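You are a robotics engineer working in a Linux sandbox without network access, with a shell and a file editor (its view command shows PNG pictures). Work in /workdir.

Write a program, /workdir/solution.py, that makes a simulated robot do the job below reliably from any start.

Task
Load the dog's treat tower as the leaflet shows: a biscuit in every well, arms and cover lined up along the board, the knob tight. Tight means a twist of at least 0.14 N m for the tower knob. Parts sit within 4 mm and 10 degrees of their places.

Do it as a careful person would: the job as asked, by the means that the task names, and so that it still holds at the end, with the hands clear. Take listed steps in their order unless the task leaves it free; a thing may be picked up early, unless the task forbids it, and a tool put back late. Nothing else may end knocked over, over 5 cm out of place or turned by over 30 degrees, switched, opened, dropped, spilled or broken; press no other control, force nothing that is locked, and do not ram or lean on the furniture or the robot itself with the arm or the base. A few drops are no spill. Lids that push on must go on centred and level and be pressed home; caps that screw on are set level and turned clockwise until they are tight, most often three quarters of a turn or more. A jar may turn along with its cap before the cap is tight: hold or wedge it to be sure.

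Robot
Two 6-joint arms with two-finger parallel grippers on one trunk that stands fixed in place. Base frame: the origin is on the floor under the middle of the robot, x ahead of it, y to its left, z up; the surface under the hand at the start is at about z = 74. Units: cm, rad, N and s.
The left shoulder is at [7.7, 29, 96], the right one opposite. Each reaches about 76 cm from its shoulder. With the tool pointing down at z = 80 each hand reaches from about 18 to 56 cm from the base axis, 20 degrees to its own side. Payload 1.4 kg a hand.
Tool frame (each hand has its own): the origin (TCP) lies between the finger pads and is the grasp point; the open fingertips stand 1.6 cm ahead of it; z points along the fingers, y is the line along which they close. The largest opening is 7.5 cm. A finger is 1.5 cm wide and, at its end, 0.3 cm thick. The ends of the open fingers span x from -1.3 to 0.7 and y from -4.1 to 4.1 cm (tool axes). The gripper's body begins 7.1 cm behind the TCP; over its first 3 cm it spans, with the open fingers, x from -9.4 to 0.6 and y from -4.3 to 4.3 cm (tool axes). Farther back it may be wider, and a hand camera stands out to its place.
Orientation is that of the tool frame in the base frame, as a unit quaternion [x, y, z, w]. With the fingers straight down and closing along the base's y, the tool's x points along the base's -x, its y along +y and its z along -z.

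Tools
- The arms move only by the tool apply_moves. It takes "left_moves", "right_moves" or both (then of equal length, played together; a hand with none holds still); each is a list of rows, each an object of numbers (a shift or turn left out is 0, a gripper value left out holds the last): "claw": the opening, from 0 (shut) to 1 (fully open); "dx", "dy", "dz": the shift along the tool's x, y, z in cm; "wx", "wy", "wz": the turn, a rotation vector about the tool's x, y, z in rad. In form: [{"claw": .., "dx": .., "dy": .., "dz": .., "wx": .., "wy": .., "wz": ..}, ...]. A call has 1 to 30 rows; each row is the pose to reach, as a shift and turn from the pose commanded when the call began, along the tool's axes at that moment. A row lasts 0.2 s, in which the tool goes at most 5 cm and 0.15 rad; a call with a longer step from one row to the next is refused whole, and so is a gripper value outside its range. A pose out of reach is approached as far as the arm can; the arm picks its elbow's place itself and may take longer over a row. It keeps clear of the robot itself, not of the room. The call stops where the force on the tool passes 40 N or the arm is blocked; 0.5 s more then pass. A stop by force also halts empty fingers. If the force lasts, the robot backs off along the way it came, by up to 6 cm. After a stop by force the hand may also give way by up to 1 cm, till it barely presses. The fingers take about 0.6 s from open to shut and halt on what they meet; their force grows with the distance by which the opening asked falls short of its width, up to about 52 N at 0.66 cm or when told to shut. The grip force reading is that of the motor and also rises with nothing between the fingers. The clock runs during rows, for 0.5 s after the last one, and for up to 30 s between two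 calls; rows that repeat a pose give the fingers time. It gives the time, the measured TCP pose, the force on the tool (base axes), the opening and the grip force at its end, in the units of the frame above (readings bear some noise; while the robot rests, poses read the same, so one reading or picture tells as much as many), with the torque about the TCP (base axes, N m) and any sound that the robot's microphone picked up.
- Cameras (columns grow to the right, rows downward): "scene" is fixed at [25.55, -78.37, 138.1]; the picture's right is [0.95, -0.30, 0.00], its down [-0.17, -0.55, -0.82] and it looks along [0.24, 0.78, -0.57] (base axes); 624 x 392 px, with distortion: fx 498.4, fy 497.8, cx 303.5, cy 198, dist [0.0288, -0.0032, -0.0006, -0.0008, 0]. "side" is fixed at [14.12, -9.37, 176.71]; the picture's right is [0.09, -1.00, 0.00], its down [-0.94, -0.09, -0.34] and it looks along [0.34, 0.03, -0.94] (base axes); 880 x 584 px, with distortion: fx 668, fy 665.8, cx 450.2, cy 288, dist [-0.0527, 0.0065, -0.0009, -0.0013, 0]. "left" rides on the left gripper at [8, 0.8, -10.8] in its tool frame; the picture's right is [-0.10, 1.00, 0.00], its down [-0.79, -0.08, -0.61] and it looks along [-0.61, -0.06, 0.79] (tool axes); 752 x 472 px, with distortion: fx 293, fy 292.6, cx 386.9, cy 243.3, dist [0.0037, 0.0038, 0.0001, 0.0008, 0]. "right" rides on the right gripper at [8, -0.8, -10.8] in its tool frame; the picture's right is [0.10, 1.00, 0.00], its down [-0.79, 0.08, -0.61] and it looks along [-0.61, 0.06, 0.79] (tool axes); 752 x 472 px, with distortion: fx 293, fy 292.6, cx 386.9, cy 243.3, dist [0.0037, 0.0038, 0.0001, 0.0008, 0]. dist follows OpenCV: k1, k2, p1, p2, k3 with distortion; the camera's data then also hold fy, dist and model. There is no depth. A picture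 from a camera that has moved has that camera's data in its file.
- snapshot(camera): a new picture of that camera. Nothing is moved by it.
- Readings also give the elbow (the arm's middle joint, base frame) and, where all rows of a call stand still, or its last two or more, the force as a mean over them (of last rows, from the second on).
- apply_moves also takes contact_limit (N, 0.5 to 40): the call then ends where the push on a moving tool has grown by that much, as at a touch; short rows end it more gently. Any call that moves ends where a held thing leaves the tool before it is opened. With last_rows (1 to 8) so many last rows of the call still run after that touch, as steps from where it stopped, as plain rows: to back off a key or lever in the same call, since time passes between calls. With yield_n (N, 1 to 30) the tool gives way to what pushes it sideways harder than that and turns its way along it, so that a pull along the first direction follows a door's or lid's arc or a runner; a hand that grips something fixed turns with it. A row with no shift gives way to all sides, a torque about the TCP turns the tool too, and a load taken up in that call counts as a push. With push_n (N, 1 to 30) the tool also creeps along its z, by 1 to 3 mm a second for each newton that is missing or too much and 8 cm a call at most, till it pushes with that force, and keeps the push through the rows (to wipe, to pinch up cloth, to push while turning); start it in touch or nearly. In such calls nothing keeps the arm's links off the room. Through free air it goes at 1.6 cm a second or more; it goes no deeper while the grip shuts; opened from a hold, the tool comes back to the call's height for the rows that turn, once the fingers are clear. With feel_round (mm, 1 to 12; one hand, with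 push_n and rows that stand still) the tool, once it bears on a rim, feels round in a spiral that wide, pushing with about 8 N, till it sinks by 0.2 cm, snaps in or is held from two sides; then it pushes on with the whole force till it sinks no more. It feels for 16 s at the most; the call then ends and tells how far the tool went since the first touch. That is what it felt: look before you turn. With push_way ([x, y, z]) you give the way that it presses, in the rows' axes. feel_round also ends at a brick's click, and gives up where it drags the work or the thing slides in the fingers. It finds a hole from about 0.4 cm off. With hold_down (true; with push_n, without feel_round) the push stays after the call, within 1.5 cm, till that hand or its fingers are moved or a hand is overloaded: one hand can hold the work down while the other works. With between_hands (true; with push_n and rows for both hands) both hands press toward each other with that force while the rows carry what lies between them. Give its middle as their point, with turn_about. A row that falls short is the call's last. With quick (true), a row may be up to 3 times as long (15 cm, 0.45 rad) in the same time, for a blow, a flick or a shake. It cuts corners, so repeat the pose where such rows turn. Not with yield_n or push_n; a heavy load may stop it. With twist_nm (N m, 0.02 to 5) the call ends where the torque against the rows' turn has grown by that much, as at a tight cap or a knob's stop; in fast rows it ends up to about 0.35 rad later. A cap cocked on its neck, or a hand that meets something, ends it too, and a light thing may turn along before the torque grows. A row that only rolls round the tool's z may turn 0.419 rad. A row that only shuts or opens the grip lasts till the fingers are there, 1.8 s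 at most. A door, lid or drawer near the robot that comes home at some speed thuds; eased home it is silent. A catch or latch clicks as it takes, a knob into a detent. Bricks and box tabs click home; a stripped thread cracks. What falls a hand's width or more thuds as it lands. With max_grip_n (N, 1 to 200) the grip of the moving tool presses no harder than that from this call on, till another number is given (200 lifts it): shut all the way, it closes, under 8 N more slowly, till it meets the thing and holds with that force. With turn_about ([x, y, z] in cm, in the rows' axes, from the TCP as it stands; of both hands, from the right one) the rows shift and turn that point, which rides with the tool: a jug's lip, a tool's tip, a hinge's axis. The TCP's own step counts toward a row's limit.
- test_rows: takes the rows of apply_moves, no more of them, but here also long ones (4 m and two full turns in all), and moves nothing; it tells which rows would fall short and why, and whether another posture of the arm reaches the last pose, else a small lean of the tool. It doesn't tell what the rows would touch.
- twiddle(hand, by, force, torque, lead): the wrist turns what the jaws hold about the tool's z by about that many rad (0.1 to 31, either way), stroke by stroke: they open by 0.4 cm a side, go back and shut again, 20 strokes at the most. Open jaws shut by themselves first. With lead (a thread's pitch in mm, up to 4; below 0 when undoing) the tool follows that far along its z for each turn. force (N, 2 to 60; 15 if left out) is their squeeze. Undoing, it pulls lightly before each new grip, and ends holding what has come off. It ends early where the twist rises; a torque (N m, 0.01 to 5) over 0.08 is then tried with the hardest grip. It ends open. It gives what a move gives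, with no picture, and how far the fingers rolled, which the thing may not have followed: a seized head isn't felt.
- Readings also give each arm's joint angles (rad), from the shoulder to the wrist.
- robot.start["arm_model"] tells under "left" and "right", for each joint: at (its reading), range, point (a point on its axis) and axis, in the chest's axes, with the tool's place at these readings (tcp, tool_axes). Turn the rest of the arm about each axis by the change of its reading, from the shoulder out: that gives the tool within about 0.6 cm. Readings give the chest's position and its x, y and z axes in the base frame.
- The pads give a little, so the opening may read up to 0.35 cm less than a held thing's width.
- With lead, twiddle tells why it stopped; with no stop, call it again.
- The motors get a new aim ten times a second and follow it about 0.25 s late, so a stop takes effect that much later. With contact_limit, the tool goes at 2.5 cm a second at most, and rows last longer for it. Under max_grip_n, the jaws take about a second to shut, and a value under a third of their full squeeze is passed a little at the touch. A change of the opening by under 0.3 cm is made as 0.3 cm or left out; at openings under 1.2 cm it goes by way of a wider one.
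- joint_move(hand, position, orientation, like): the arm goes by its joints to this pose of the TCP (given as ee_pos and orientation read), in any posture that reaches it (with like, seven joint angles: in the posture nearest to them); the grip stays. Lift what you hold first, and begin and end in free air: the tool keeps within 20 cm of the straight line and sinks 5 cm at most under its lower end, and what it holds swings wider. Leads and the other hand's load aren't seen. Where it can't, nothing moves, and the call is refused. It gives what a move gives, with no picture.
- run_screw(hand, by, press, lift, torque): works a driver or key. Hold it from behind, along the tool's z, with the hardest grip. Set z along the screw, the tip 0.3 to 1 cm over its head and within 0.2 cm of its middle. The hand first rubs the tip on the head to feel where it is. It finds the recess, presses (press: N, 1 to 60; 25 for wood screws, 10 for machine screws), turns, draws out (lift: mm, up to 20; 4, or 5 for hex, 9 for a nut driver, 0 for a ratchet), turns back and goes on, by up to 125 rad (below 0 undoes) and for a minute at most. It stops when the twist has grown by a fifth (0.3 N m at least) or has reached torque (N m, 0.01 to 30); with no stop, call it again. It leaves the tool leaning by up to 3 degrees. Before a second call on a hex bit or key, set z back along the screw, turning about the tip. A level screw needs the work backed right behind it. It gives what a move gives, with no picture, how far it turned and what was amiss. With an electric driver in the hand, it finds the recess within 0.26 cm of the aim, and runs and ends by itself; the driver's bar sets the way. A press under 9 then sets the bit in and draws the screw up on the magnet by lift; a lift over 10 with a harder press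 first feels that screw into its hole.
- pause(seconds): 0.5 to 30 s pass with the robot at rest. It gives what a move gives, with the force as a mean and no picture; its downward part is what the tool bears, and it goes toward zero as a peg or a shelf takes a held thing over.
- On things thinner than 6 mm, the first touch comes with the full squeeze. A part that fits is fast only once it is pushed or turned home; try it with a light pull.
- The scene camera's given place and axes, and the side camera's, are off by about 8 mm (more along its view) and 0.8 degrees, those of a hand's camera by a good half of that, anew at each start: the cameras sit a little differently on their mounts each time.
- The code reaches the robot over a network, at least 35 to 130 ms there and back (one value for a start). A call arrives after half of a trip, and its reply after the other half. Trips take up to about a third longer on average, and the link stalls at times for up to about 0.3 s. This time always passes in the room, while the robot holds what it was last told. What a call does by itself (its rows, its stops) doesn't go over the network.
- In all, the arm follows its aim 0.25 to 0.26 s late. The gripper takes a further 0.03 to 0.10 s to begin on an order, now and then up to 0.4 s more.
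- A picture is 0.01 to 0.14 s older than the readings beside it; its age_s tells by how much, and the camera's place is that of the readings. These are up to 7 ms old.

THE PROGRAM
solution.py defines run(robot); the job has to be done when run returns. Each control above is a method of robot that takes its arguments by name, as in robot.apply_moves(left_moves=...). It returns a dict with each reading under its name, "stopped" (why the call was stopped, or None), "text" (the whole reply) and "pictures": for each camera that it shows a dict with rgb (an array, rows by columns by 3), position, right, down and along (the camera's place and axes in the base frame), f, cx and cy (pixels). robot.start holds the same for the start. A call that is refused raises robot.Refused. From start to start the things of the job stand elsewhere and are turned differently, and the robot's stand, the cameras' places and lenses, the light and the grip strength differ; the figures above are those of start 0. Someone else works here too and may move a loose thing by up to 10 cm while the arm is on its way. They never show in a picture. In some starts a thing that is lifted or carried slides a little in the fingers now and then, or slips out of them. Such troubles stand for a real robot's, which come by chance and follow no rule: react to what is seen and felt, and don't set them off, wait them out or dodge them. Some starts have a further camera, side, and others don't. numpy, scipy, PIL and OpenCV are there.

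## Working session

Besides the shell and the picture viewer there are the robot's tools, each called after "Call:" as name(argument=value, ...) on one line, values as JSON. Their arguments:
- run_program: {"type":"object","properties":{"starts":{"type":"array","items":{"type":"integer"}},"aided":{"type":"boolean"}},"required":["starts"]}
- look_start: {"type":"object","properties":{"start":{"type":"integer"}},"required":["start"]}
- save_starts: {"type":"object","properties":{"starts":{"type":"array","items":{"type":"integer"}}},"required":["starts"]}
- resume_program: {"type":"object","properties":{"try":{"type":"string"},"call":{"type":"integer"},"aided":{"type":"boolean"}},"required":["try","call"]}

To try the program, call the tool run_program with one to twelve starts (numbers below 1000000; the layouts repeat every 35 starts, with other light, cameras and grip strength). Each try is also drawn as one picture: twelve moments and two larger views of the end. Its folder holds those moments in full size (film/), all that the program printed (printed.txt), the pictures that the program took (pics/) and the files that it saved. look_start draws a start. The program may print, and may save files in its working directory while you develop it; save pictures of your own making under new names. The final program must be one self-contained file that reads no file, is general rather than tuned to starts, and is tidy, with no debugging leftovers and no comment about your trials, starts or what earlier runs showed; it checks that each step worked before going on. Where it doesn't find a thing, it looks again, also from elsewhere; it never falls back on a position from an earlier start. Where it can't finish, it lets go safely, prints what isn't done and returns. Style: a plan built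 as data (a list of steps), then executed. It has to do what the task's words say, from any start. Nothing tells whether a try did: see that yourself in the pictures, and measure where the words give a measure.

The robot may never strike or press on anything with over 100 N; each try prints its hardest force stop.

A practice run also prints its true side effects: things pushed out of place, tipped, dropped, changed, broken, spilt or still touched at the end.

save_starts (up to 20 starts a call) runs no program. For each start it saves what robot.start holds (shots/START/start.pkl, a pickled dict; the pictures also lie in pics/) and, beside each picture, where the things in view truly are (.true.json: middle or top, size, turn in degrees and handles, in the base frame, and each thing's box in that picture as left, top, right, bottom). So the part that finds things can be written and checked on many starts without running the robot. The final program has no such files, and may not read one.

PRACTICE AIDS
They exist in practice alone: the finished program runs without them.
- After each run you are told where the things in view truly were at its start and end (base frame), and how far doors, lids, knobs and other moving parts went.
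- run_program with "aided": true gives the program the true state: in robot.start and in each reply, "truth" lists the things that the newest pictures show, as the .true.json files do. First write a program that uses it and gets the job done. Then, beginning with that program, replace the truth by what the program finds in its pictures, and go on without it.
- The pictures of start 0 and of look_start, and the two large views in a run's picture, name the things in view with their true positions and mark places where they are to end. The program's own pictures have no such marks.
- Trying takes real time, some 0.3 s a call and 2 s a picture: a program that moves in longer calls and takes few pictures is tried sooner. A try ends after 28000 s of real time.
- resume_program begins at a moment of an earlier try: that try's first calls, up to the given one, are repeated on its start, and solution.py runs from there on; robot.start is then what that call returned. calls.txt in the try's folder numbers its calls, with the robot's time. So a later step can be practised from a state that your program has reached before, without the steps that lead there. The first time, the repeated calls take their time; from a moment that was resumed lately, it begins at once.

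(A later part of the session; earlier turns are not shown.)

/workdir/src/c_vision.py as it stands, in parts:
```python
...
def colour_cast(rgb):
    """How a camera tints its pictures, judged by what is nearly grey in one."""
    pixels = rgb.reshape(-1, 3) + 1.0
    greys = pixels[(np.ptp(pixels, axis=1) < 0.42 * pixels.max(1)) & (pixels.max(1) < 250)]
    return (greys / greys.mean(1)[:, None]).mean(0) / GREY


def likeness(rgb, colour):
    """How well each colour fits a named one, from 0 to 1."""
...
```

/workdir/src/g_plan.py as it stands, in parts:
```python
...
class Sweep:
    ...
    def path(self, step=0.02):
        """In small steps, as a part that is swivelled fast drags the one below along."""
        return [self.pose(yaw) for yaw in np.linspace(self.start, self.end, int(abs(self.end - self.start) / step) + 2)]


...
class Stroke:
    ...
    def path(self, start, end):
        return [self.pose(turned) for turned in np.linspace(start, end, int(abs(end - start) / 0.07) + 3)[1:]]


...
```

View /workdir/dev/a.png

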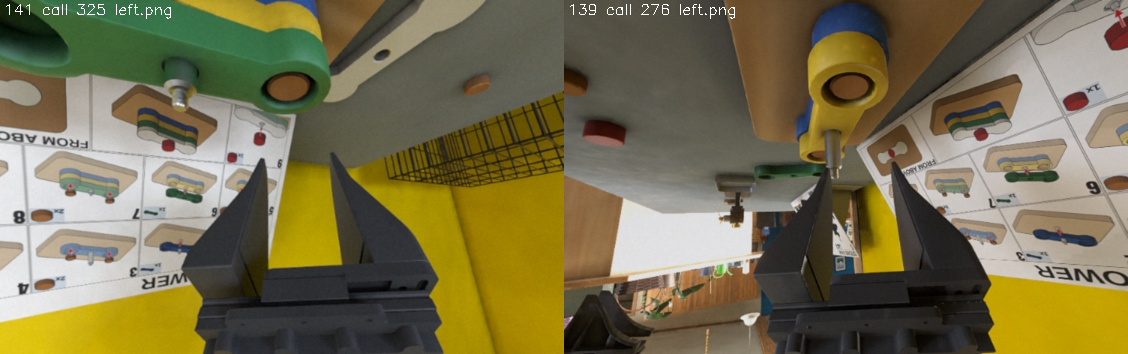

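Call:
run_program(starts=[145,146,147,148,149,150,151,152,153,154,155,157])

```text
start 145: the program ran to its end; ended at 1486 s after 862 calls; force stops 0; side effects: none; picture: runs/076_start145/film.png
truly, at the start (base frame, cm): treat tower board middle [55.5, -7.0, 80.4], turned -85.0 degrees; blue swivel arm middle [53.1, -27.5, 75.2], turned 7.0 degrees; dog biscuit middle [51.8, 33.5, 74.7], turned 168.0 degrees; dog biscuit middle [68.8, 13.7, 74.7], turned 98.0 degrees; yellow swivel arm middle [32.5, 24.4, 75.2], turned -18.0 degrees; dog biscuit middle [35.4, -20.1, 74.7], turned 140.0 degrees; dog biscuit middle [39.8, -14.4, 74.7], turned -27.0 degrees; green swivel arm middle [53.9, -37.0, 75.2], turned 2.0 degrees; dog biscuit middle [29.2, 3.0, 74.7], turned 71.0 degrees; dog biscuit middle [39.2, -32.7, 74.7], turned 48.0 degrees; white swivel cover middle [54.1, 14.6, 74.7], turned 4.0 degrees; tower knob middle [39.4, -8.0, 75.2], turned 107.0 degrees; scrap tray middle [48.0, -57.2, 75.1], turned -90.0 degrees
truly, at the end (base frame, cm): treat tower board middle [55.5, -7.0, 80.4], turned -86.0 degrees; blue swivel arm middle [55.5, -7.0, 78.4], turned 96.0 degrees; dog biscuit middle [54.7, -0.1, 78.5], turned 93.0 degrees; dog biscuit middle [55.0, 0.1, 80.9], turned 42.0 degrees; yellow swivel arm middle [55.5, -7.0, 80.8], turned -86.0 degrees; dog biscuit middle [56.0, -13.8, 78.5], turned 144.0 degrees; dog biscuit middle [55.7, -13.7, 80.9], turned -44.0 degrees; green swivel arm middle [55.5, -7.1, 83.2], turned 94.0 degrees; dog biscuit middle [54.9, -0.2, 83.4], turned 125.0 degrees; dog biscuit middle [55.9, -13.9, 83.4], turned 2.0 degrees; white swivel cover middle [55.5, -7.1, 85.1], turned -85.0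 degrees; tower knob middle [55.5, -7.0, 87.1], turned 66.0 degrees; scrap tray middle [48.0, -57.2, 75.1], turned -90.0 degrees; thumb nut middle [48.5, -75.0, 86.0], turned -90.0 degrees
The treat tower is loaded.

start 146: the program ran to its end; ended at 1501 s after 835 calls; force stops 0; side effects: none; picture: runs/076_start146/film.png
truly, at the start (base frame, cm): treat tower board middle [61.2, 8.8, 80.4], turned 91.0 degrees; blue swivel arm middle [64.2, -11.5, 75.2], turned -5.0 degrees; dog biscuit middle [32.8, 9.7, 74.7], turned -15.0 degrees; dog biscuit middle [45.9, -4.4, 74.7], turned 167.0 degrees; yellow swivel arm middle [59.2, 40.9, 75.2], turned -35.0 degrees; dog biscuit middle [44.8, 19.6, 74.7], turned 157.0 degrees; dog biscuit middle [44.7, 1.9, 74.7], turned -58.0 degrees; green swivel arm middle [66.4, -27.0, 75.2], turned 76.0 degrees; dog biscuit middle [45.1, 12.2, 74.7], turned 28.0 degrees; dog biscuit middle [40.7, -9.8, 74.7], turned 75.0 degrees; white swivel cover middle [37.6, 29.2, 74.7], turned 90.0 degrees; tower knob middle [51.7, -21.8, 75.2], turned -107.0 degrees; thumb nut middle [53.5, -60.0, 86.0], turned -90.0 degrees; stove fan head middle [51.7, -60.0, 83.0], turned -90.0 degrees; scrap tray middle [53.0, -42.2, 75.1], turned -90.0 degrees; stove fan foot middle [53.5, -60.0, 80.1], turned -90.0 degrees
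truly, at the end (base frame, cm): treat tower board middle [61.2, 8.9, 80.4], turned 91.0 degrees; blue swivel arm middle [61.2, 8.9, 78.4], turned 90.0 degrees; dog biscuit middle [61.3, 15.6, 78.5], turned 30.0 degrees; dog biscuit middle [61.4, 2.0, 78.5], turned -134.0 degrees; yellow swivel arm middle [61.2, 8.9, 80.8], turned -88.0 degrees; dog biscuit middle [60.9, 15.6, 80.9], turned -10.0 degrees; green swivel arm middle [61.2, 8.9, 83.2], turned 90.0 degrees; dog biscuit middle [61.3, 2.1, 83.4], turned 82.0 degrees; dog biscuit middle [62.0, 2.1, 80.9], turned 176.0 degrees; white swivel cover middle [61.1, 8.9, 85.1], turned -87.0 degrees; tower knob middle [61.2, 8.9, 87.1], turned -5.0 degrees; scrap tray middle [53.0, -42.2, 75.1], turned -90.0 degrees; thumb nut middle [53.5, -60.0, 86.0], turned -90.0 degrees; stove fan head middle [51.7, -60.0, 83.0], turned -90.0 degrees; new module middle [53.5, -60.0, 80.5], turned -90.0 degrees; stove fan foot middle [53.5, -60.0, 80.1], turned -90.0 degrees
first biscuit into the blue arm: the biscuit has been moved
The treat tower is loaded.

start 147: the program ran to its end; ended at 1509 s after 913 calls; force stops 0; side effects: none; picture: runs/076_start147/film.png
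truly, at the start (base frame, cm): treat tower board middle [63.4, 0.8, 80.4], turned -81.0 degrees; blue swivel arm middle [33.2, -23.4, 75.2], turned -77.0 degrees; dog biscuit middle [43.8, 26.6, 74.7], turned 46.0 degrees; dog biscuit middle [35.9, -8.1, 74.7], turned -55.0 degrees; yellow swivel arm middle [65.3, 40.7, 75.2], turned -50.0 degrees; dog biscuit middle [46.8, -6.2, 74.7], turned -110.0 degrees; dog biscuit middle [44.5, -24.5, 74.7], turned -170.0 degrees; green swivel arm middle [62.9, -28.3, 75.2], turned -170.0 degrees; dog biscuit middle [57.3, -18.7, 74.7], turned 85.0 degrees; dog biscuit middle [44.5, 6.2, 74.7], turned 104.0 degrees; white swivel cover middle [61.1, 22.5, 74.7], turned 169.0 degrees; tower knob middle [47.5, -18.2, 75.2], turned -151.0 degrees; scrap tray middle [53.0, -52.2, 75.1], turned -90.0 degrees
truly, at the end (base frame, cm): treat tower board middle [63.1, 0.7, 80.4], turned -83.0 degrees; blue swivel arm middle [63.1, 0.7, 78.4], turned -84.0 degrees; dog biscuit middle [62.3, 7.4, 78.5], turned -8.0 degrees; dog biscuit middle [64.0, -6.2, 83.4], turned -38.0 degrees; yellow swivel arm middle [63.1, 0.7, 80.8], turned -82.0 degrees; dog biscuit middle [62.1, 7.6, 80.9], turned -151.0 degrees; green swivel arm middle [63.1, 0.7, 83.2], turned -82.0 degrees; dog biscuit middle [63.7, -6.0, 78.5], turned 91.0 degrees; dog biscuit middle [62.2, 7.5, 83.4], turned 69.0 degrees; white swivel cover middle [63.0, 0.7, 85.1], turned 100.0 degrees; tower knob middle [63.1, 0.7, 87.1], turned -106.0 degrees; scrap tray middle [53.0, -52.2, 75.1], turned -90.0 degrees; thumb nut middle [53.5, -70.0, 86.0], turned -90.0 degrees; stove fan head middle [51.7, -70.0, 83.0], turned -90.0 degrees
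The treat tower is loaded.

start 148: the program ran to its end; ended at 1377 s after 779 calls; force stops 0; side effects: none; picture: runs/076_start148/film.png
truly, at the start (base frame, cm): treat tower board middle [63.6, -2.3, 80.4], turned -94.0 degrees; blue swivel arm middle [65.5, -22.2, 75.2], turned -179.0 degrees; dog biscuit middle [51.7, 39.8, 74.7], turned -33.0 degrees; dog biscuit middle [46.3, 10.9, 74.7], turned -31.0 degrees; yellow swivel arm middle [57.2, 30.2, 75.2], turned -5.0 degrees; dog biscuit middle [44.4, -3.9, 74.7], turned -37.0 degrees; dog biscuit middle [46.2, -9.9, 74.7], turned 55.0 degrees; green swivel arm middle [51.8, -35.3, 75.2], turned -158.0 degrees; dog biscuit middle [50.3, -22.8, 74.7], turned 154.0 degrees; dog biscuit middle [32.8, -1.6, 74.7], turned -17.0 degrees; white swivel cover middle [56.1, 19.9, 74.7], turned 7.0 degrees; tower knob middle [40.9, -21.4, 75.2], turned -75.0 degrees
truly, at the end (base frame, cm): treat tower board middle [63.6, -2.3, 80.4], turned -95.0 degrees; blue swivel arm middle [63.6, -2.3, 78.4], turned -94.0 degrees; dog biscuit middle [64.1, 4.5, 78.5], turned -168.0 degrees; dog biscuit middle [63.2, -9.2, 80.9], turned -87.0 degrees; yellow swivel arm middle [63.6, -2.3, 80.8], turned -94.0 degrees; dog biscuit middle [64.2, 4.5, 83.4], turned 44.0 degrees; dog biscuit middle [62.8, -9.1, 83.4], turned -16.0 degrees; green swivel arm middle [63.6, -2.3, 83.2], turned -96.0 degrees; dog biscuit middle [63.1, -9.2, 78.5], turned -85.0 degrees; dog biscuit middle [64.3, 4.4, 80.9], turned 69.0 degrees; white swivel cover middle [63.6, -2.3, 85.1], turned -95.0 degrees; tower knob middle [63.6, -2.3, 87.1], turned -130.0 degrees; scrap tray middle [53.0, -52.2, 75.1], turned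 -90.0 degrees; thumb nut middle [53.5, -70.0, 86.0], turned -90.0 degrees; stove fan head middle [51.7, -70.0, 83.0], turned -90.0 degrees
blue arm onto the post: the blue arm has been moved
The treat tower is loaded.

start 149: the program ran to its end; ended at 1335 s after 793 calls; force stops 0; side effects: none; picture: runs/076_start149/film.png
truly, at the start (base frame, cm): treat tower board middle [50.9, -4.9, 80.4], turned -95.0 degrees; blue swivel arm middle [39.7, -29.1, 75.2], turned 173.0 degrees; dog biscuit middle [40.0, 24.3, 74.7], turned 89.0 degrees; dog biscuit middle [36.9, -2.6, 74.7], turned -67.0 degrees; yellow swivel arm middle [47.4, 32.0, 75.2], turned 174.0 degrees; dog biscuit middle [34.7, 6.5, 74.7], turned 105.0 degrees; dog biscuit middle [57.1, -27.8, 74.7], turned 146.0 degrees; green swivel arm middle [53.0, -40.2, 75.2], turned -176.0 degrees; dog biscuit middle [64.7, -31.1, 74.7], turned 62.0 degrees; dog biscuit middle [36.4, -17.2, 74.7], turned -125.0 degrees; white swivel cover middle [54.9, 16.7, 74.7], turned -7.0 degrees; tower knob middle [30.7, -10.4, 75.2], turned 78.0 degrees; scrap tray middle [48.0, -57.2, 75.1], turned -90.0 degrees
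truly, at the end (base frame, cm): treat tower board middle [50.9, -4.9, 80.4], turned -95.0 degrees; blue swivel arm middle [50.9, -4.8, 78.4], turned -96.0 degrees; dog biscuit middle [51.5, 1.9, 78.5], turned 83.0 degrees; dog biscuit middle [51.5, 2.0, 83.4], turned -44.0 degrees; yellow swivel arm middle [50.9, -4.9, 80.8], turned 87.0 degrees; dog biscuit middle [51.4, 2.1, 80.9], turned 133.0 degrees; dog biscuit middle [50.6, -11.7, 80.9], turned -148.0 degrees; green swivel arm middle [50.9, -4.8, 83.2], turned -94.0 degrees; dog biscuit middle [50.3, -11.5, 83.4], turned 129.0 degrees; dog biscuit middle [50.2, -11.7, 78.5], turned -135.0 degrees; white swivel cover middle [50.9, -4.8, 85.1], turned -95.0 degrees; tower knob middle [50.9, -4.9, 87.1], turned 102.0 degrees; scrap tray middle [48.0, -57.2, 75.1], turned -90.0 degrees; thumb nut middle [48.5, -75.0, 86.0], turned -90.0 degrees
blue arm onto the post: the blue arm has been moved
The treat tower is loaded.

start 150: the program ran to its end; ended at 1449 s after 848 calls; force stops 0; side effects: none; picture: runs/076_start150/film.png
truly, at the start (base frame, cm): treat tower board middle [60.0, 1.4, 80.4], turned 91.0 degrees; blue swivel arm middle [62.4, -17.5, 75.2], turned 0.0 degrees; dog biscuit middle [44.5, -9.0, 74.7], turned 3.0 degrees; dog biscuit middle [36.3, -12.7, 74.7], turned 98.0 degrees; yellow swivel arm middle [60.0, 30.5, 75.2], turned 0.0 degrees; dog biscuit middle [54.5, 37.6, 74.7], turned -88.0 degrees; dog biscuit middle [39.6, -18.6, 74.7], turned 13.0 degrees; green swivel arm middle [68.1, -32.6, 75.2], turned 166.0 degrees; dog biscuit middle [42.7, 1.5, 74.7], turned 125.0 degrees; dog biscuit middle [40.7, 15.8, 74.7], turned -16.0 degrees; white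 swivel cover middle [59.1, 22.7, 74.7], turned 0.0 degrees; tower knob middle [41.5, -24.5, 75.2], turned 88.0 degrees
truly, at the end (base frame, cm): treat tower board middle [60.0, 1.3, 80.4], turned 91.0 degrees; blue swivel arm middle [60.0, 1.3, 78.4], turned 90.0 degrees; dog biscuit middle [59.9, -5.5, 78.5], turned 2.0 degrees; dog biscuit middle [60.1, -5.6, 83.4], turned 98.0 degrees; yellow swivel arm middle [60.0, 1.3, 80.8], turned -89.0 degrees; dog biscuit middle [60.0, 8.2, 78.5], turned -149.0 degrees; dog biscuit middle [60.1, -5.5, 80.9], turned 4.0 degrees; green swivel arm middle [60.0, 1.3, 83.2], turned -89.0 degrees; dog biscuit middle [59.7, 7.9, 80.9], turned 65.0 degrees; dog biscuit middle [59.8, 7.9, 83.4], turned -65.0 degrees; white swivel cover middle [60.0, 1.3, 85.1], turned -88.0 degrees; tower knob middle [60.0, 1.3, 87.1], turned 100.0 degrees; scrap tray middle [53.0, -52.2, 75.1], turned -90.0 degrees; thumb nut middle [53.5, -70.0, 86.0], turned -90.0 degrees; stove fan head middle [51.7, -70.0, 83.0], turned -90.0 degrees; new module middle [53.5, -70.0, 80.5], turned -90.0 degrees
knob tight: the parts had turned with the knob
The treat tower is loaded.

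start 151: the program ran to its end; ended at 1602 s after 910 calls; force stops 0; side effects: none; picture: runs/076_start151/film.png
truly, at the start (base frame, cm): treat tower board middle [61.5, 1.6, 80.4], turned -94.0 degrees; blue swivel arm middle [67.4, -20.7, 75.2], turned 10.0 degrees; dog biscuit middle [48.3, 9.3, 74.7], turned -43.0 degrees; dog biscuit middle [35.7, 23.7, 74.7], turned -20.0 degrees; yellow swivel arm middle [48.6, 36.8, 75.2], turned -2.0 degrees; dog biscuit middle [39.1, -16.0, 74.7], turned -159.0 degrees; dog biscuit middle [33.9, 14.4, 74.7], turned 75.0 degrees; green swivel arm middle [62.5, -34.2, 75.2], turned -10.0 degrees; dog biscuit middle [47.2, -0.3, 74.7], turned 90.0 degrees; dog biscuit middle [48.8, -22.3, 74.7], turned 53.0 degrees; white swivel cover middle [60.0, 23.1, 74.7], turned -6.0 degrees; tower knob middle [41.3, -9.7, 75.2], turned 30.0 degrees; scrap tray middle [53.0, -52.2, 75.1], turned -90.0 degrees; thumb nut middle [53.5, -70.0, 86.0], turned -90.0 degrees; stove fan head middle [51.7, -70.0, 83.0], turned -90.0 degrees; new module middle [53.5, -70.0, 80.5], turned -90.0 degrees
truly, at the end (base frame, cm): treat tower board middle [61.6, 1.6, 80.4], turned -95.0 degrees; blue swivel arm middle [61.6, 1.6, 78.4], turned 86.0 degrees; dog biscuit middle [61.2, -5.1, 80.9], turned -37.0 degrees; dog biscuit middle [61.0, -5.2, 83.4], turned -61.0 degrees; yellow swivel arm middle [61.6, 1.6, 80.8], turned -93.0 degrees; dog biscuit middle [62.2, 8.5, 78.5], turned 149.0 degrees; dog biscuit middle [62.2, 8.3, 83.4], turned -16.0 degrees; green swivel arm middle [61.6, 1.6, 83.2], turned 86.0 degrees; dog biscuit middle [61.9, 8.5, 80.9], turned 47.0 degrees; dog biscuit middle [61.1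, -5.3, 78.5], turned 47.0 degrees; white swivel cover middle [61.6, 1.6, 85.1], turned -93.0 degrees; tower knob middle [61.6, 1.6, 87.1], turned -4.0 degrees; scrap tray middle [53.0, -52.2, 75.1], turned -90.0 degrees; thumb nut middle [53.5, -70.0, 86.0], turned -90.0 degrees; stove fan head middle [51.7, -70.0, 83.0], turned -90.0 degrees; new module middle [53.5, -70.0, 80.5], turned -90.0 degrees
knob tight: the parts had turned with the knob
The treat tower is loaded.

start 152: the program ran to its end; ended at 1533 s after 878 calls; force stops 0; side effects: none; picture: runs/076_start152/film.png
truly, at the start (base frame, cm): treat tower board middle [64.0, -3.9, 80.4], turned -91.0 degrees; blue swivel arm middle [60.0, -26.5, 75.2], turned 0.0 degrees; dog biscuit middle [42.7, 16.4, 74.7], turned -151.0 degrees; dog biscuit middle [46.2, -23.0, 74.7], turned -107.0 degrees; yellow swivel arm middle [59.6, 32.4, 75.2], turned 133.0 degrees; dog biscuit middle [41.7, -1.5, 74.7], turned -142.0 degrees; dog biscuit middle [50.6, 3.4, 74.7], turned 126.0 degrees; green swivel arm middle [49.1, -38.9, 75.2], turned -19.0 degrees; dog biscuit middle [38.2, -26.0, 74.7], turned -57.0 degrees; dog biscuit middle [50.0, 9.2, 74.7], turned -180.0 degrees; white swivel cover middle [58.3, 18.4, 74.7], turned 2.0 degrees; tower knob middle [48.4, -6.7, 75.2], turned -167.0 degrees
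truly, at the end (base frame, cm): treat tower board middle [63.9, -4.0, 80.4], turned -91.0 degrees; blue swivel arm middle [63.9, -4.0, 78.4], turned 89.0 degrees; dog biscuit middle [64.2, 2.8, 78.5], turned 179.0 degrees; dog biscuit middle [63.6, -10.8, 78.5], turned -109.0 degrees; yellow swivel arm middle [63.9, -4.0, 80.8], turned 89.0 degrees; dog biscuit middle [64.0, 2.9, 80.9], turned -163.0 degrees; dog biscuit middle [63.8, -10.8, 80.9], turned 135.0 degrees; green swivel arm middle [63.9, -4.0, 83.2], turned 89.0 degrees; dog biscuit middle [63.6, -10.8, 83.4], turned -50.0 degrees; dog biscuit middle [64.1, 2.9, 83.4], turned 147.0 degrees; white swivel cover middle [63.9, -4.0, 85.1], turned -90.0 degrees; tower knob middle [63.9, -4.0, 87.1], turned -163.0 degrees; scrap tray middle [53.0, -57.2, 75.1], turned -90.0 degrees
The treat tower is loaded.

start 153: the program ran to its end; ended at 1404 s after 814 calls; force stops 0; side effects: none; picture: runs/076_start153/film.png
truly, at the start (base frame, cm): treat tower board middle [56.0, -1.4, 80.4], turned -80.0 degrees; blue swivel arm middle [55.0, -21.5, 75.2], turned 0.0 degrees; dog biscuit middle [66.5, 31.1, 74.7], turned 71.0 degrees; dog biscuit middle [38.0, 11.5, 74.7], turned -118.0 degrees; yellow swivel arm middle [37.0, 30.3, 75.2], turned 98.0 degrees; dog biscuit middle [35.4, -19.3, 74.7], turned -142.0 degrees; dog biscuit middle [37.4, -6.0, 74.7], turned 80.0 degrees; green swivel arm middle [54.9, -35.8, 75.2], turned 178.0 degrees; dog biscuit middle [37.6, -12.7, 74.7], turned 90.0 degrees; dog biscuit middle [31.4, 15.2, 74.7], turned -173.0 degrees; white swivel cover middle [56.6, 21.7, 74.7], turned 8.0 degrees; tower knob middle [40.4, -27.3, 75.2],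 turned 106.0 degrees
truly, at the end (base frame, cm): treat tower board middle [55.9, -1.5, 80.4], turned -80.0 degrees; blue swivel arm middle [55.9, -1.6, 78.4], turned 100.0 degrees; dog biscuit middle [54.8, 5.0, 78.5], turned -8.0 degrees; dog biscuit middle [54.8, 5.1, 83.4], turned 171.0 degrees; yellow swivel arm middle [55.9, -1.5, 80.8], turned 100.0 degrees; dog biscuit middle [57.0, -8.4, 78.5], turned -148.0 degrees; dog biscuit middle [57.2, -8.4, 80.9], turned 68.0 degrees; green swivel arm middle [56.0, -1.5, 83.2], turned -80.0 degrees; dog biscuit middle [54.7, 5.2, 80.9], turned 13.0 degrees; dog biscuit middle [57.0, -8.3, 83.4], turned 105.0 degrees; white swivel cover middle [55.9, -1.5, 85.1], turned -78.0 degrees; tower knob middle [55.9, -1.5, 87.1], turned 98.0 degrees; scrap tray middle [48.0, -52.2, 75.1], turned -90.0 degrees; thumb nut middle [48.5, -70.0, 86.0], turned -90.0 degrees; stove fan head middle [46.7, -70.0, 83.0], turned -90.0 degrees; new module middle [48.5, -70.0, 80.5], turned -90.0 degrees
The treat tower is loaded.

start 154: the program ran to its end; ended at 1403 s after 811 calls; force stops 0; side effects: none; picture: runs/076_start154/film.png
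truly, at the start (base frame, cm): treat tower board middle [57.6, -6.9, 80.4], turned -95.0 degrees; blue swivel arm middle [53.5, -27.1, 75.2], turned -5.0 degrees; dog biscuit middle [41.6, -18.1, 74.7], turned 157.0 degrees; dog biscuit middle [30.6, 4.6, 74.7], turned -106.0 degrees; yellow swivel arm middle [39.0, 17.8, 75.2], turned 18.0 degrees; dog biscuit middle [57.2, 17.9, 74.7], turned -43.0 degrees; dog biscuit middle [39.8, -9.6, 74.7], turned 1.0 degrees; green swivel arm middle [60.1, -38.2, 75.2], turned 2.0 degrees; dog biscuit middle [29.7, -12.2, 74.7], turned -168.0 degrees; dog biscuit middle [35.0, -20.4, 74.7], turned -46.0 degrees; white swivel cover middle [59.0, 37.3, 74.7], turned 149.0 degrees; tower knob middle [39.2, 5.2, 75.2], turned 169.0 degrees; scrap tray middle [48.0, -57.2, 75.1], turned -90.0 degrees
truly, at the end (base frame, cm): treat tower board middle [57.5, -6.9, 80.4], turned -96.0 degrees; blue swivel arm middle [57.5, -6.9, 78.4], turned 85.0 degrees; dog biscuit middle [56.7, -13.9, 80.9], turned 124.0 degrees; dog biscuit middle [58.5, -0.1, 83.4], turned -24.0 degrees; yellow swivel arm middle [57.5, -6.9, 80.8], turned 83.0 degrees; dog biscuit middle [58.2, -0.1, 78.5], turned -21.0 degrees; dog biscuit middle [57.1, -13.8, 78.5], turned -28.0 degrees; green swivel arm middle [57.5, -6.9, 83.2], turned 82.0 degrees; dog biscuit middle [56.6, -13.7, 83.4], turned 145.0 degrees; dog biscuit middle [58.4, -0.3, 80.9], turned 12.0 degrees; white swivel cover middle [57.5, -6.9, 85.1], turned 85.0 degrees; tower knob middle [57.5, -6.9, 87.1], turned 124.0 degrees; scrap tray middle [48.0, -57.2, 75.1], turned -90.0 degrees
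blue arm onto the post: the blue arm has been moved
The treat tower is loaded.

start 155: the program ran to its end; ended at 1465 s after 843 calls; force stops 0; side effects: none; picture: runs/076_start155/film.png
truly, at the start (base frame, cm): treat tower board middle [59.5, 3.5, 80.4], turned 82.0 degrees; blue swivel arm middle [64.8, -18.5, 75.2], turned -1.0 degrees; dog biscuit middle [31.3, 25.1, 74.7], turned 35.0 degrees; dog biscuit middle [37.5, -14.5, 74.7], turned -7.0 degrees; yellow swivel arm middle [35.8, 34.2, 75.2], turned 7.0 degrees; dog biscuit middle [35.0, -0.2, 74.7], turned -168.0 degrees; dog biscuit middle [44.2, -13.7, 74.7], turned -116.0 degrees; green swivel arm middle [55.2, -32.6, 75.2], turned -161.0 degrees; dog biscuit middle [44.0, 5.9, 74.7], turned -18.0 degrees; dog biscuit middle [33.1, 14.2, 74.7], turned -49.0 degrees; white swivel cover middle [61.4, 40.1, 74.7], turned -51.0 degrees; tower knob middle [26.2, -6.6, 75.2], turned -92.0 degrees; scrap tray middle [48.0, -47.2, 75.1], turned -90.0 degrees
truly, at the end (base frame, cm): treat tower board middle [59.0, 3.5, 80.4], turned 79.0 degrees; blue swivel arm middle [59.1, 3.5, 78.4], turned 79.0 degrees; dog biscuit middle [60.5, 10.1, 83.4], turned -87.0 degrees; dog biscuit middle [60.3, 10.0, 80.9], turned -67.0 degrees; yellow swivel arm middle [59.0, 3.5, 80.8], turned -100.0 degrees; dog biscuit middle [57.6, -3.2, 78.5], turned 149.0 degrees; green swivel arm middle [59.0, 3.5, 83.2], turned -101.0 degrees; dog biscuit middle [60.4, 10.0, 78.5], turned -77.0 degrees; dog biscuit middle [57.8, -3.2, 80.9], turned -107.0 degrees; white swivel cover middle [59.0, 3.5, 85.1], turned -101.0 degrees; tower knob middle [59.0, 3.5, 87.1], turned -16.0 degrees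; scrap tray middle [48.0, -47.2, 75.1], turned -90.0 degrees; thumb nut middle [48.5, -65.0, 86.0], turned -90.0 degrees; stove fan head middle [46.7, -65.0, 83.0], turned -90.0 degrees; new module middle [48.5, -65.0, 80.5], turned -90.0 degrees; stove fan foot middle [48.5, -65.0, 80.1], turned -90.0 degrees
knob tight: the parts had turned with the knob
The treat tower is loaded.

start 157: the program ran to its end; ended at 1474 s after 855 calls; force stops 0; side effects: none; picture: runs/076_start157/film.png
truly, at the start (base frame, cm): treat tower board middle [59.3, 1.8, 80.4], turned -82.0 degrees; blue swivel arm middle [55.9, -20.4, 75.2], turned 9.0 degrees; dog biscuit middle [43.2, -3.8, 74.7], turned 30.0 degrees; dog biscuit middle [24.2, -8.6, 74.7], turned 126.0 degrees; yellow swivel arm middle [29.4, 17.3, 75.2], turned 69.0 degrees; dog biscuit middle [32.6, -2.4, 74.7], turned -165.0 degrees; dog biscuit middle [52.5, -31.3, 74.7], turned -35.0 degrees; green swivel arm middle [66.9, -33.3, 75.2], turned -13.0 degrees; dog biscuit middle [37.7, -8.9, 74.7], turned 3.0 degrees; dog biscuit middle [40.4, -19.3, 74.7], turned -33.0 degrees; white swivel cover middle [49.9, 34.1, 74.7], turned 113.0 degrees; tower knob middle [34.5, -27.1, 75.2], turned -118.0 degrees; scrap tray middle [48.0, -52.2, 75.1], turned -90.0 degrees
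truly, at the end (base frame, cm): treat tower board middle [59.3, 1.8, 80.4], turned -82.0 degrees; blue swivel arm middle [59.3, 1.8, 78.4], turned 97.0 degrees; dog biscuit middle [60.3, -5.0, 80.9], turned 27.0 degrees; dog biscuit middle [58.7, 8.6, 78.5], turned -155.0 degrees; yellow swivel arm middle [59.3, 1.9, 80.8], turned 98.0 degrees; dog biscuit middle [59.8, -4.9, 83.4], turned 147.0 degrees; dog biscuit middle [60.0, -4.9, 78.5], turned -27.0 degrees; green swivel arm middle [59.3, 1.8, 83.2], turned 97.0 degrees; dog biscuit middle [58.4, 8.7, 80.9], turned -69.0 degrees; white swivel cover middle [59.3, 1.8, 85.1], turned 99.0 degrees; tower knob middle [59.3, 1.8, 87.1], turned -103.0 degrees; scrap tray middle [48.0, -52.2, 75.1], turned -90.0 degrees; thumb nut middle [48.5, -70.0, 86.0], turned -90.0 degrees; stove fan head middle [46.7, -70.0, 83.0], turned -90.0 degrees; new module middle [48.5, -70.0, 80.5], turned -90.0 degrees; stove fan foot middle [48.5, -70.0, 80.1], turned -90.0 degrees
The treat tower is loaded.
```

```bash
cd /workdir/dev && cat > wells2.py <<'E'
# per run: the pictures after each release (a biscuit just above the open fingers, inside an arm's colour)
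import sys,glob,cv2,numpy as np
sys.path.insert(0,'/workdir'); import solution as s
rows=[]
for run in sys.argv[1:]:
    d='/workdir/runs/'+run
    sn=[int(l.split()[0]) for l in open(d+'/calls.txt') if l.split()[-1]=='snapshot']
    fs=sorted((f for f in glob.glob(d+'/pics/*.png') if '/000_' not in f),key=lambda f:int(f.split('/')[-1].split('_')[0]))
    cast={h:s.colour_cast(cv2.imread(d+'/pics/000_%s.png'%h)[...,::-1]) for h in('left','right')}; row=[]
    for k,(n,f) in enumerate(zip(sn,fs)):
        if k==0 or n-sn[k-1] not in (3,4): continue
        im=cv2.imread(f); rgb=cv2.GaussianBlur((im[...,::-1]/(255*cast['left' if 'left' in f else 'right'])).astype(np.float32),(0,0),1)
        b=(s.likeness(rgb,'biscuit')>0.3)[90:135,360:415].mean(); a=max((s.likeness(rgb,c)>0.3)[55:160,330:445].mean() for c in('blue','yellow','green'))
        if b>0.2 and a>0.25:
            t=cv2.resize(im[0:220,207:567],(216,132)); cv2.putText(t,'%s %d'%(run[-3:],n),(3,14),0,0.5,(255,255,255),1); row.append(t)
    print(run,len(row)); row=(row+[np.zeros((132,216,3),np.uint8)]*6)[:6]; rows.append(np.hstack(row))
cv2.imwrite('a.png',np.vstack(rows))
E
python3 wells2.py 076_start146 076_start147 076_start155 076_start157
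```

```text
076_start146 7
076_start147 9
076_start155 8
076_start157 7
```

View /workdir/dev/a.png

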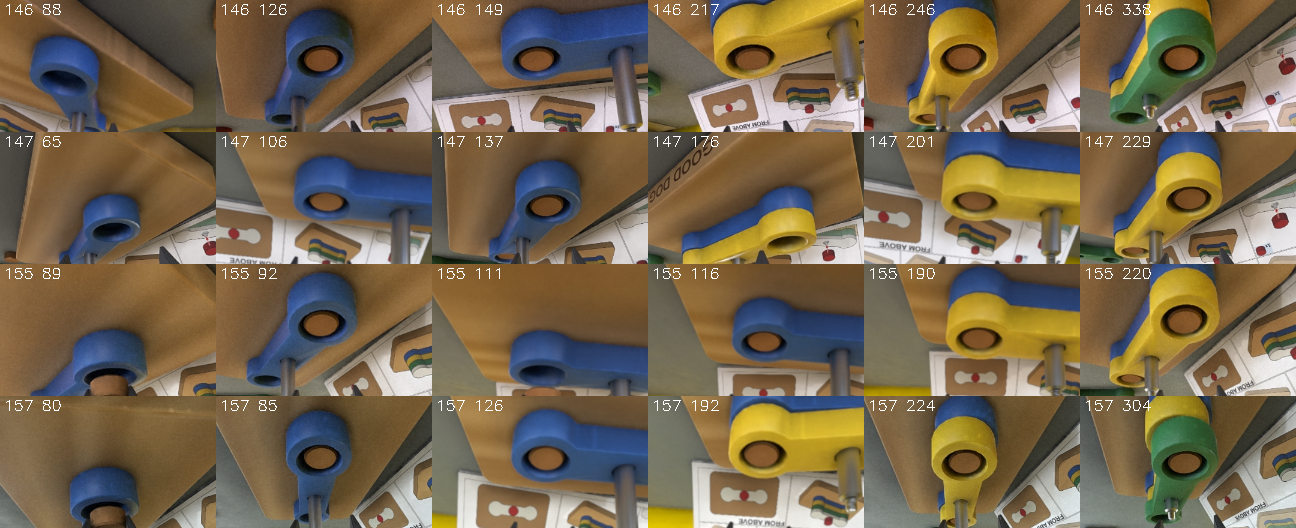

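View /workdir/runs/076_start155/film.png

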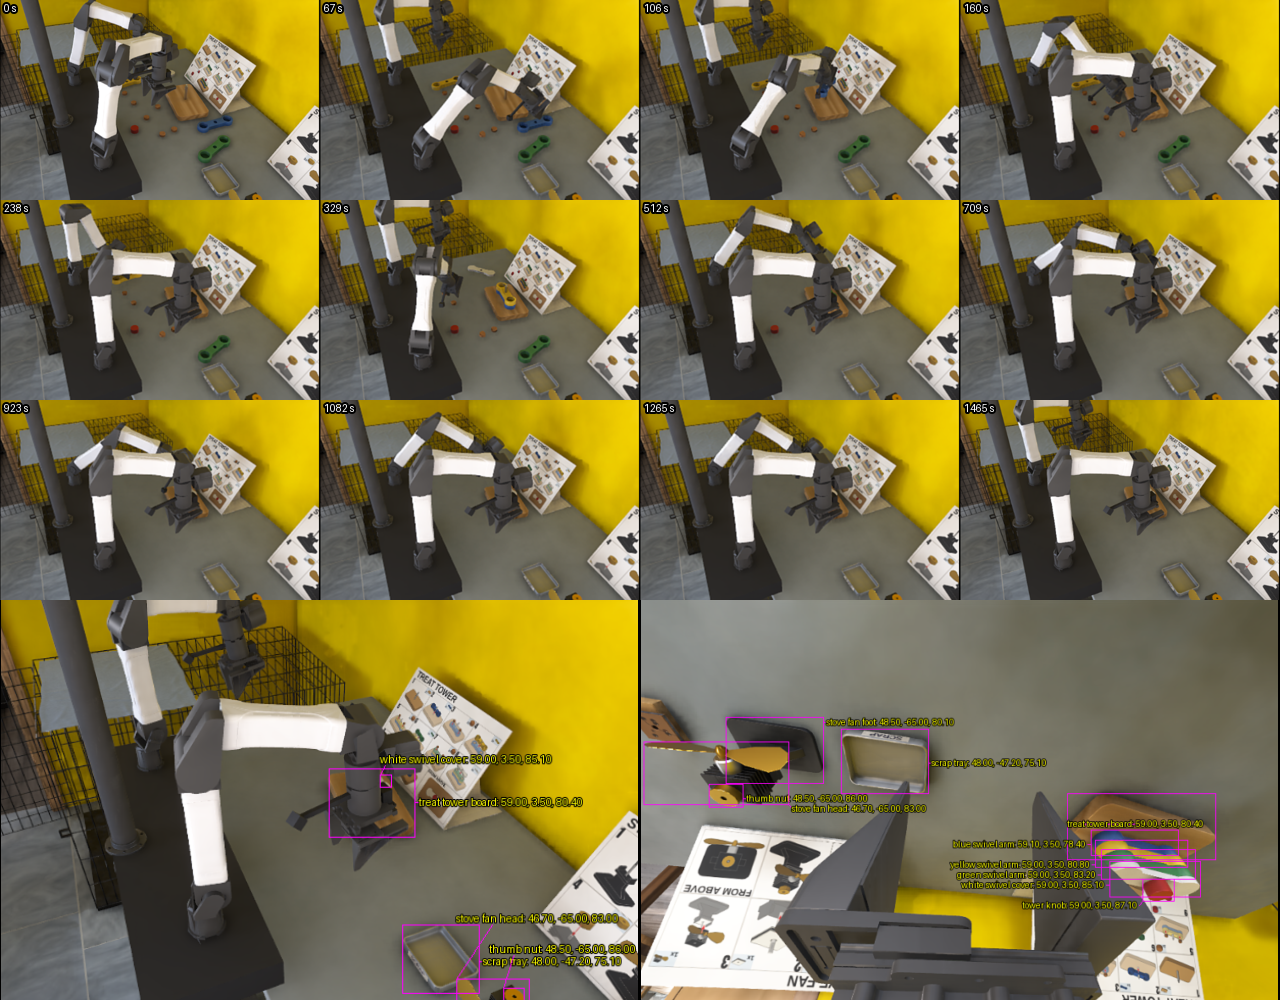

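```bash
cd /workdir/dev && sed -i 's/row=(row+\[np.zeros((132,216,3),np.uint8)\]\*6)\[:6\]/row=([np.zeros((110,180,3),np.uint8)]*9+row)[-9:]/; s/(216,132)/(180,110)/' wells2.py && python3 wells2.py 076_start155; md5sum ../solution.py
```

```text
076_start155 8
bd82bb7ee83cd03b46bc804d30f6a0e8  ../solution.py
```

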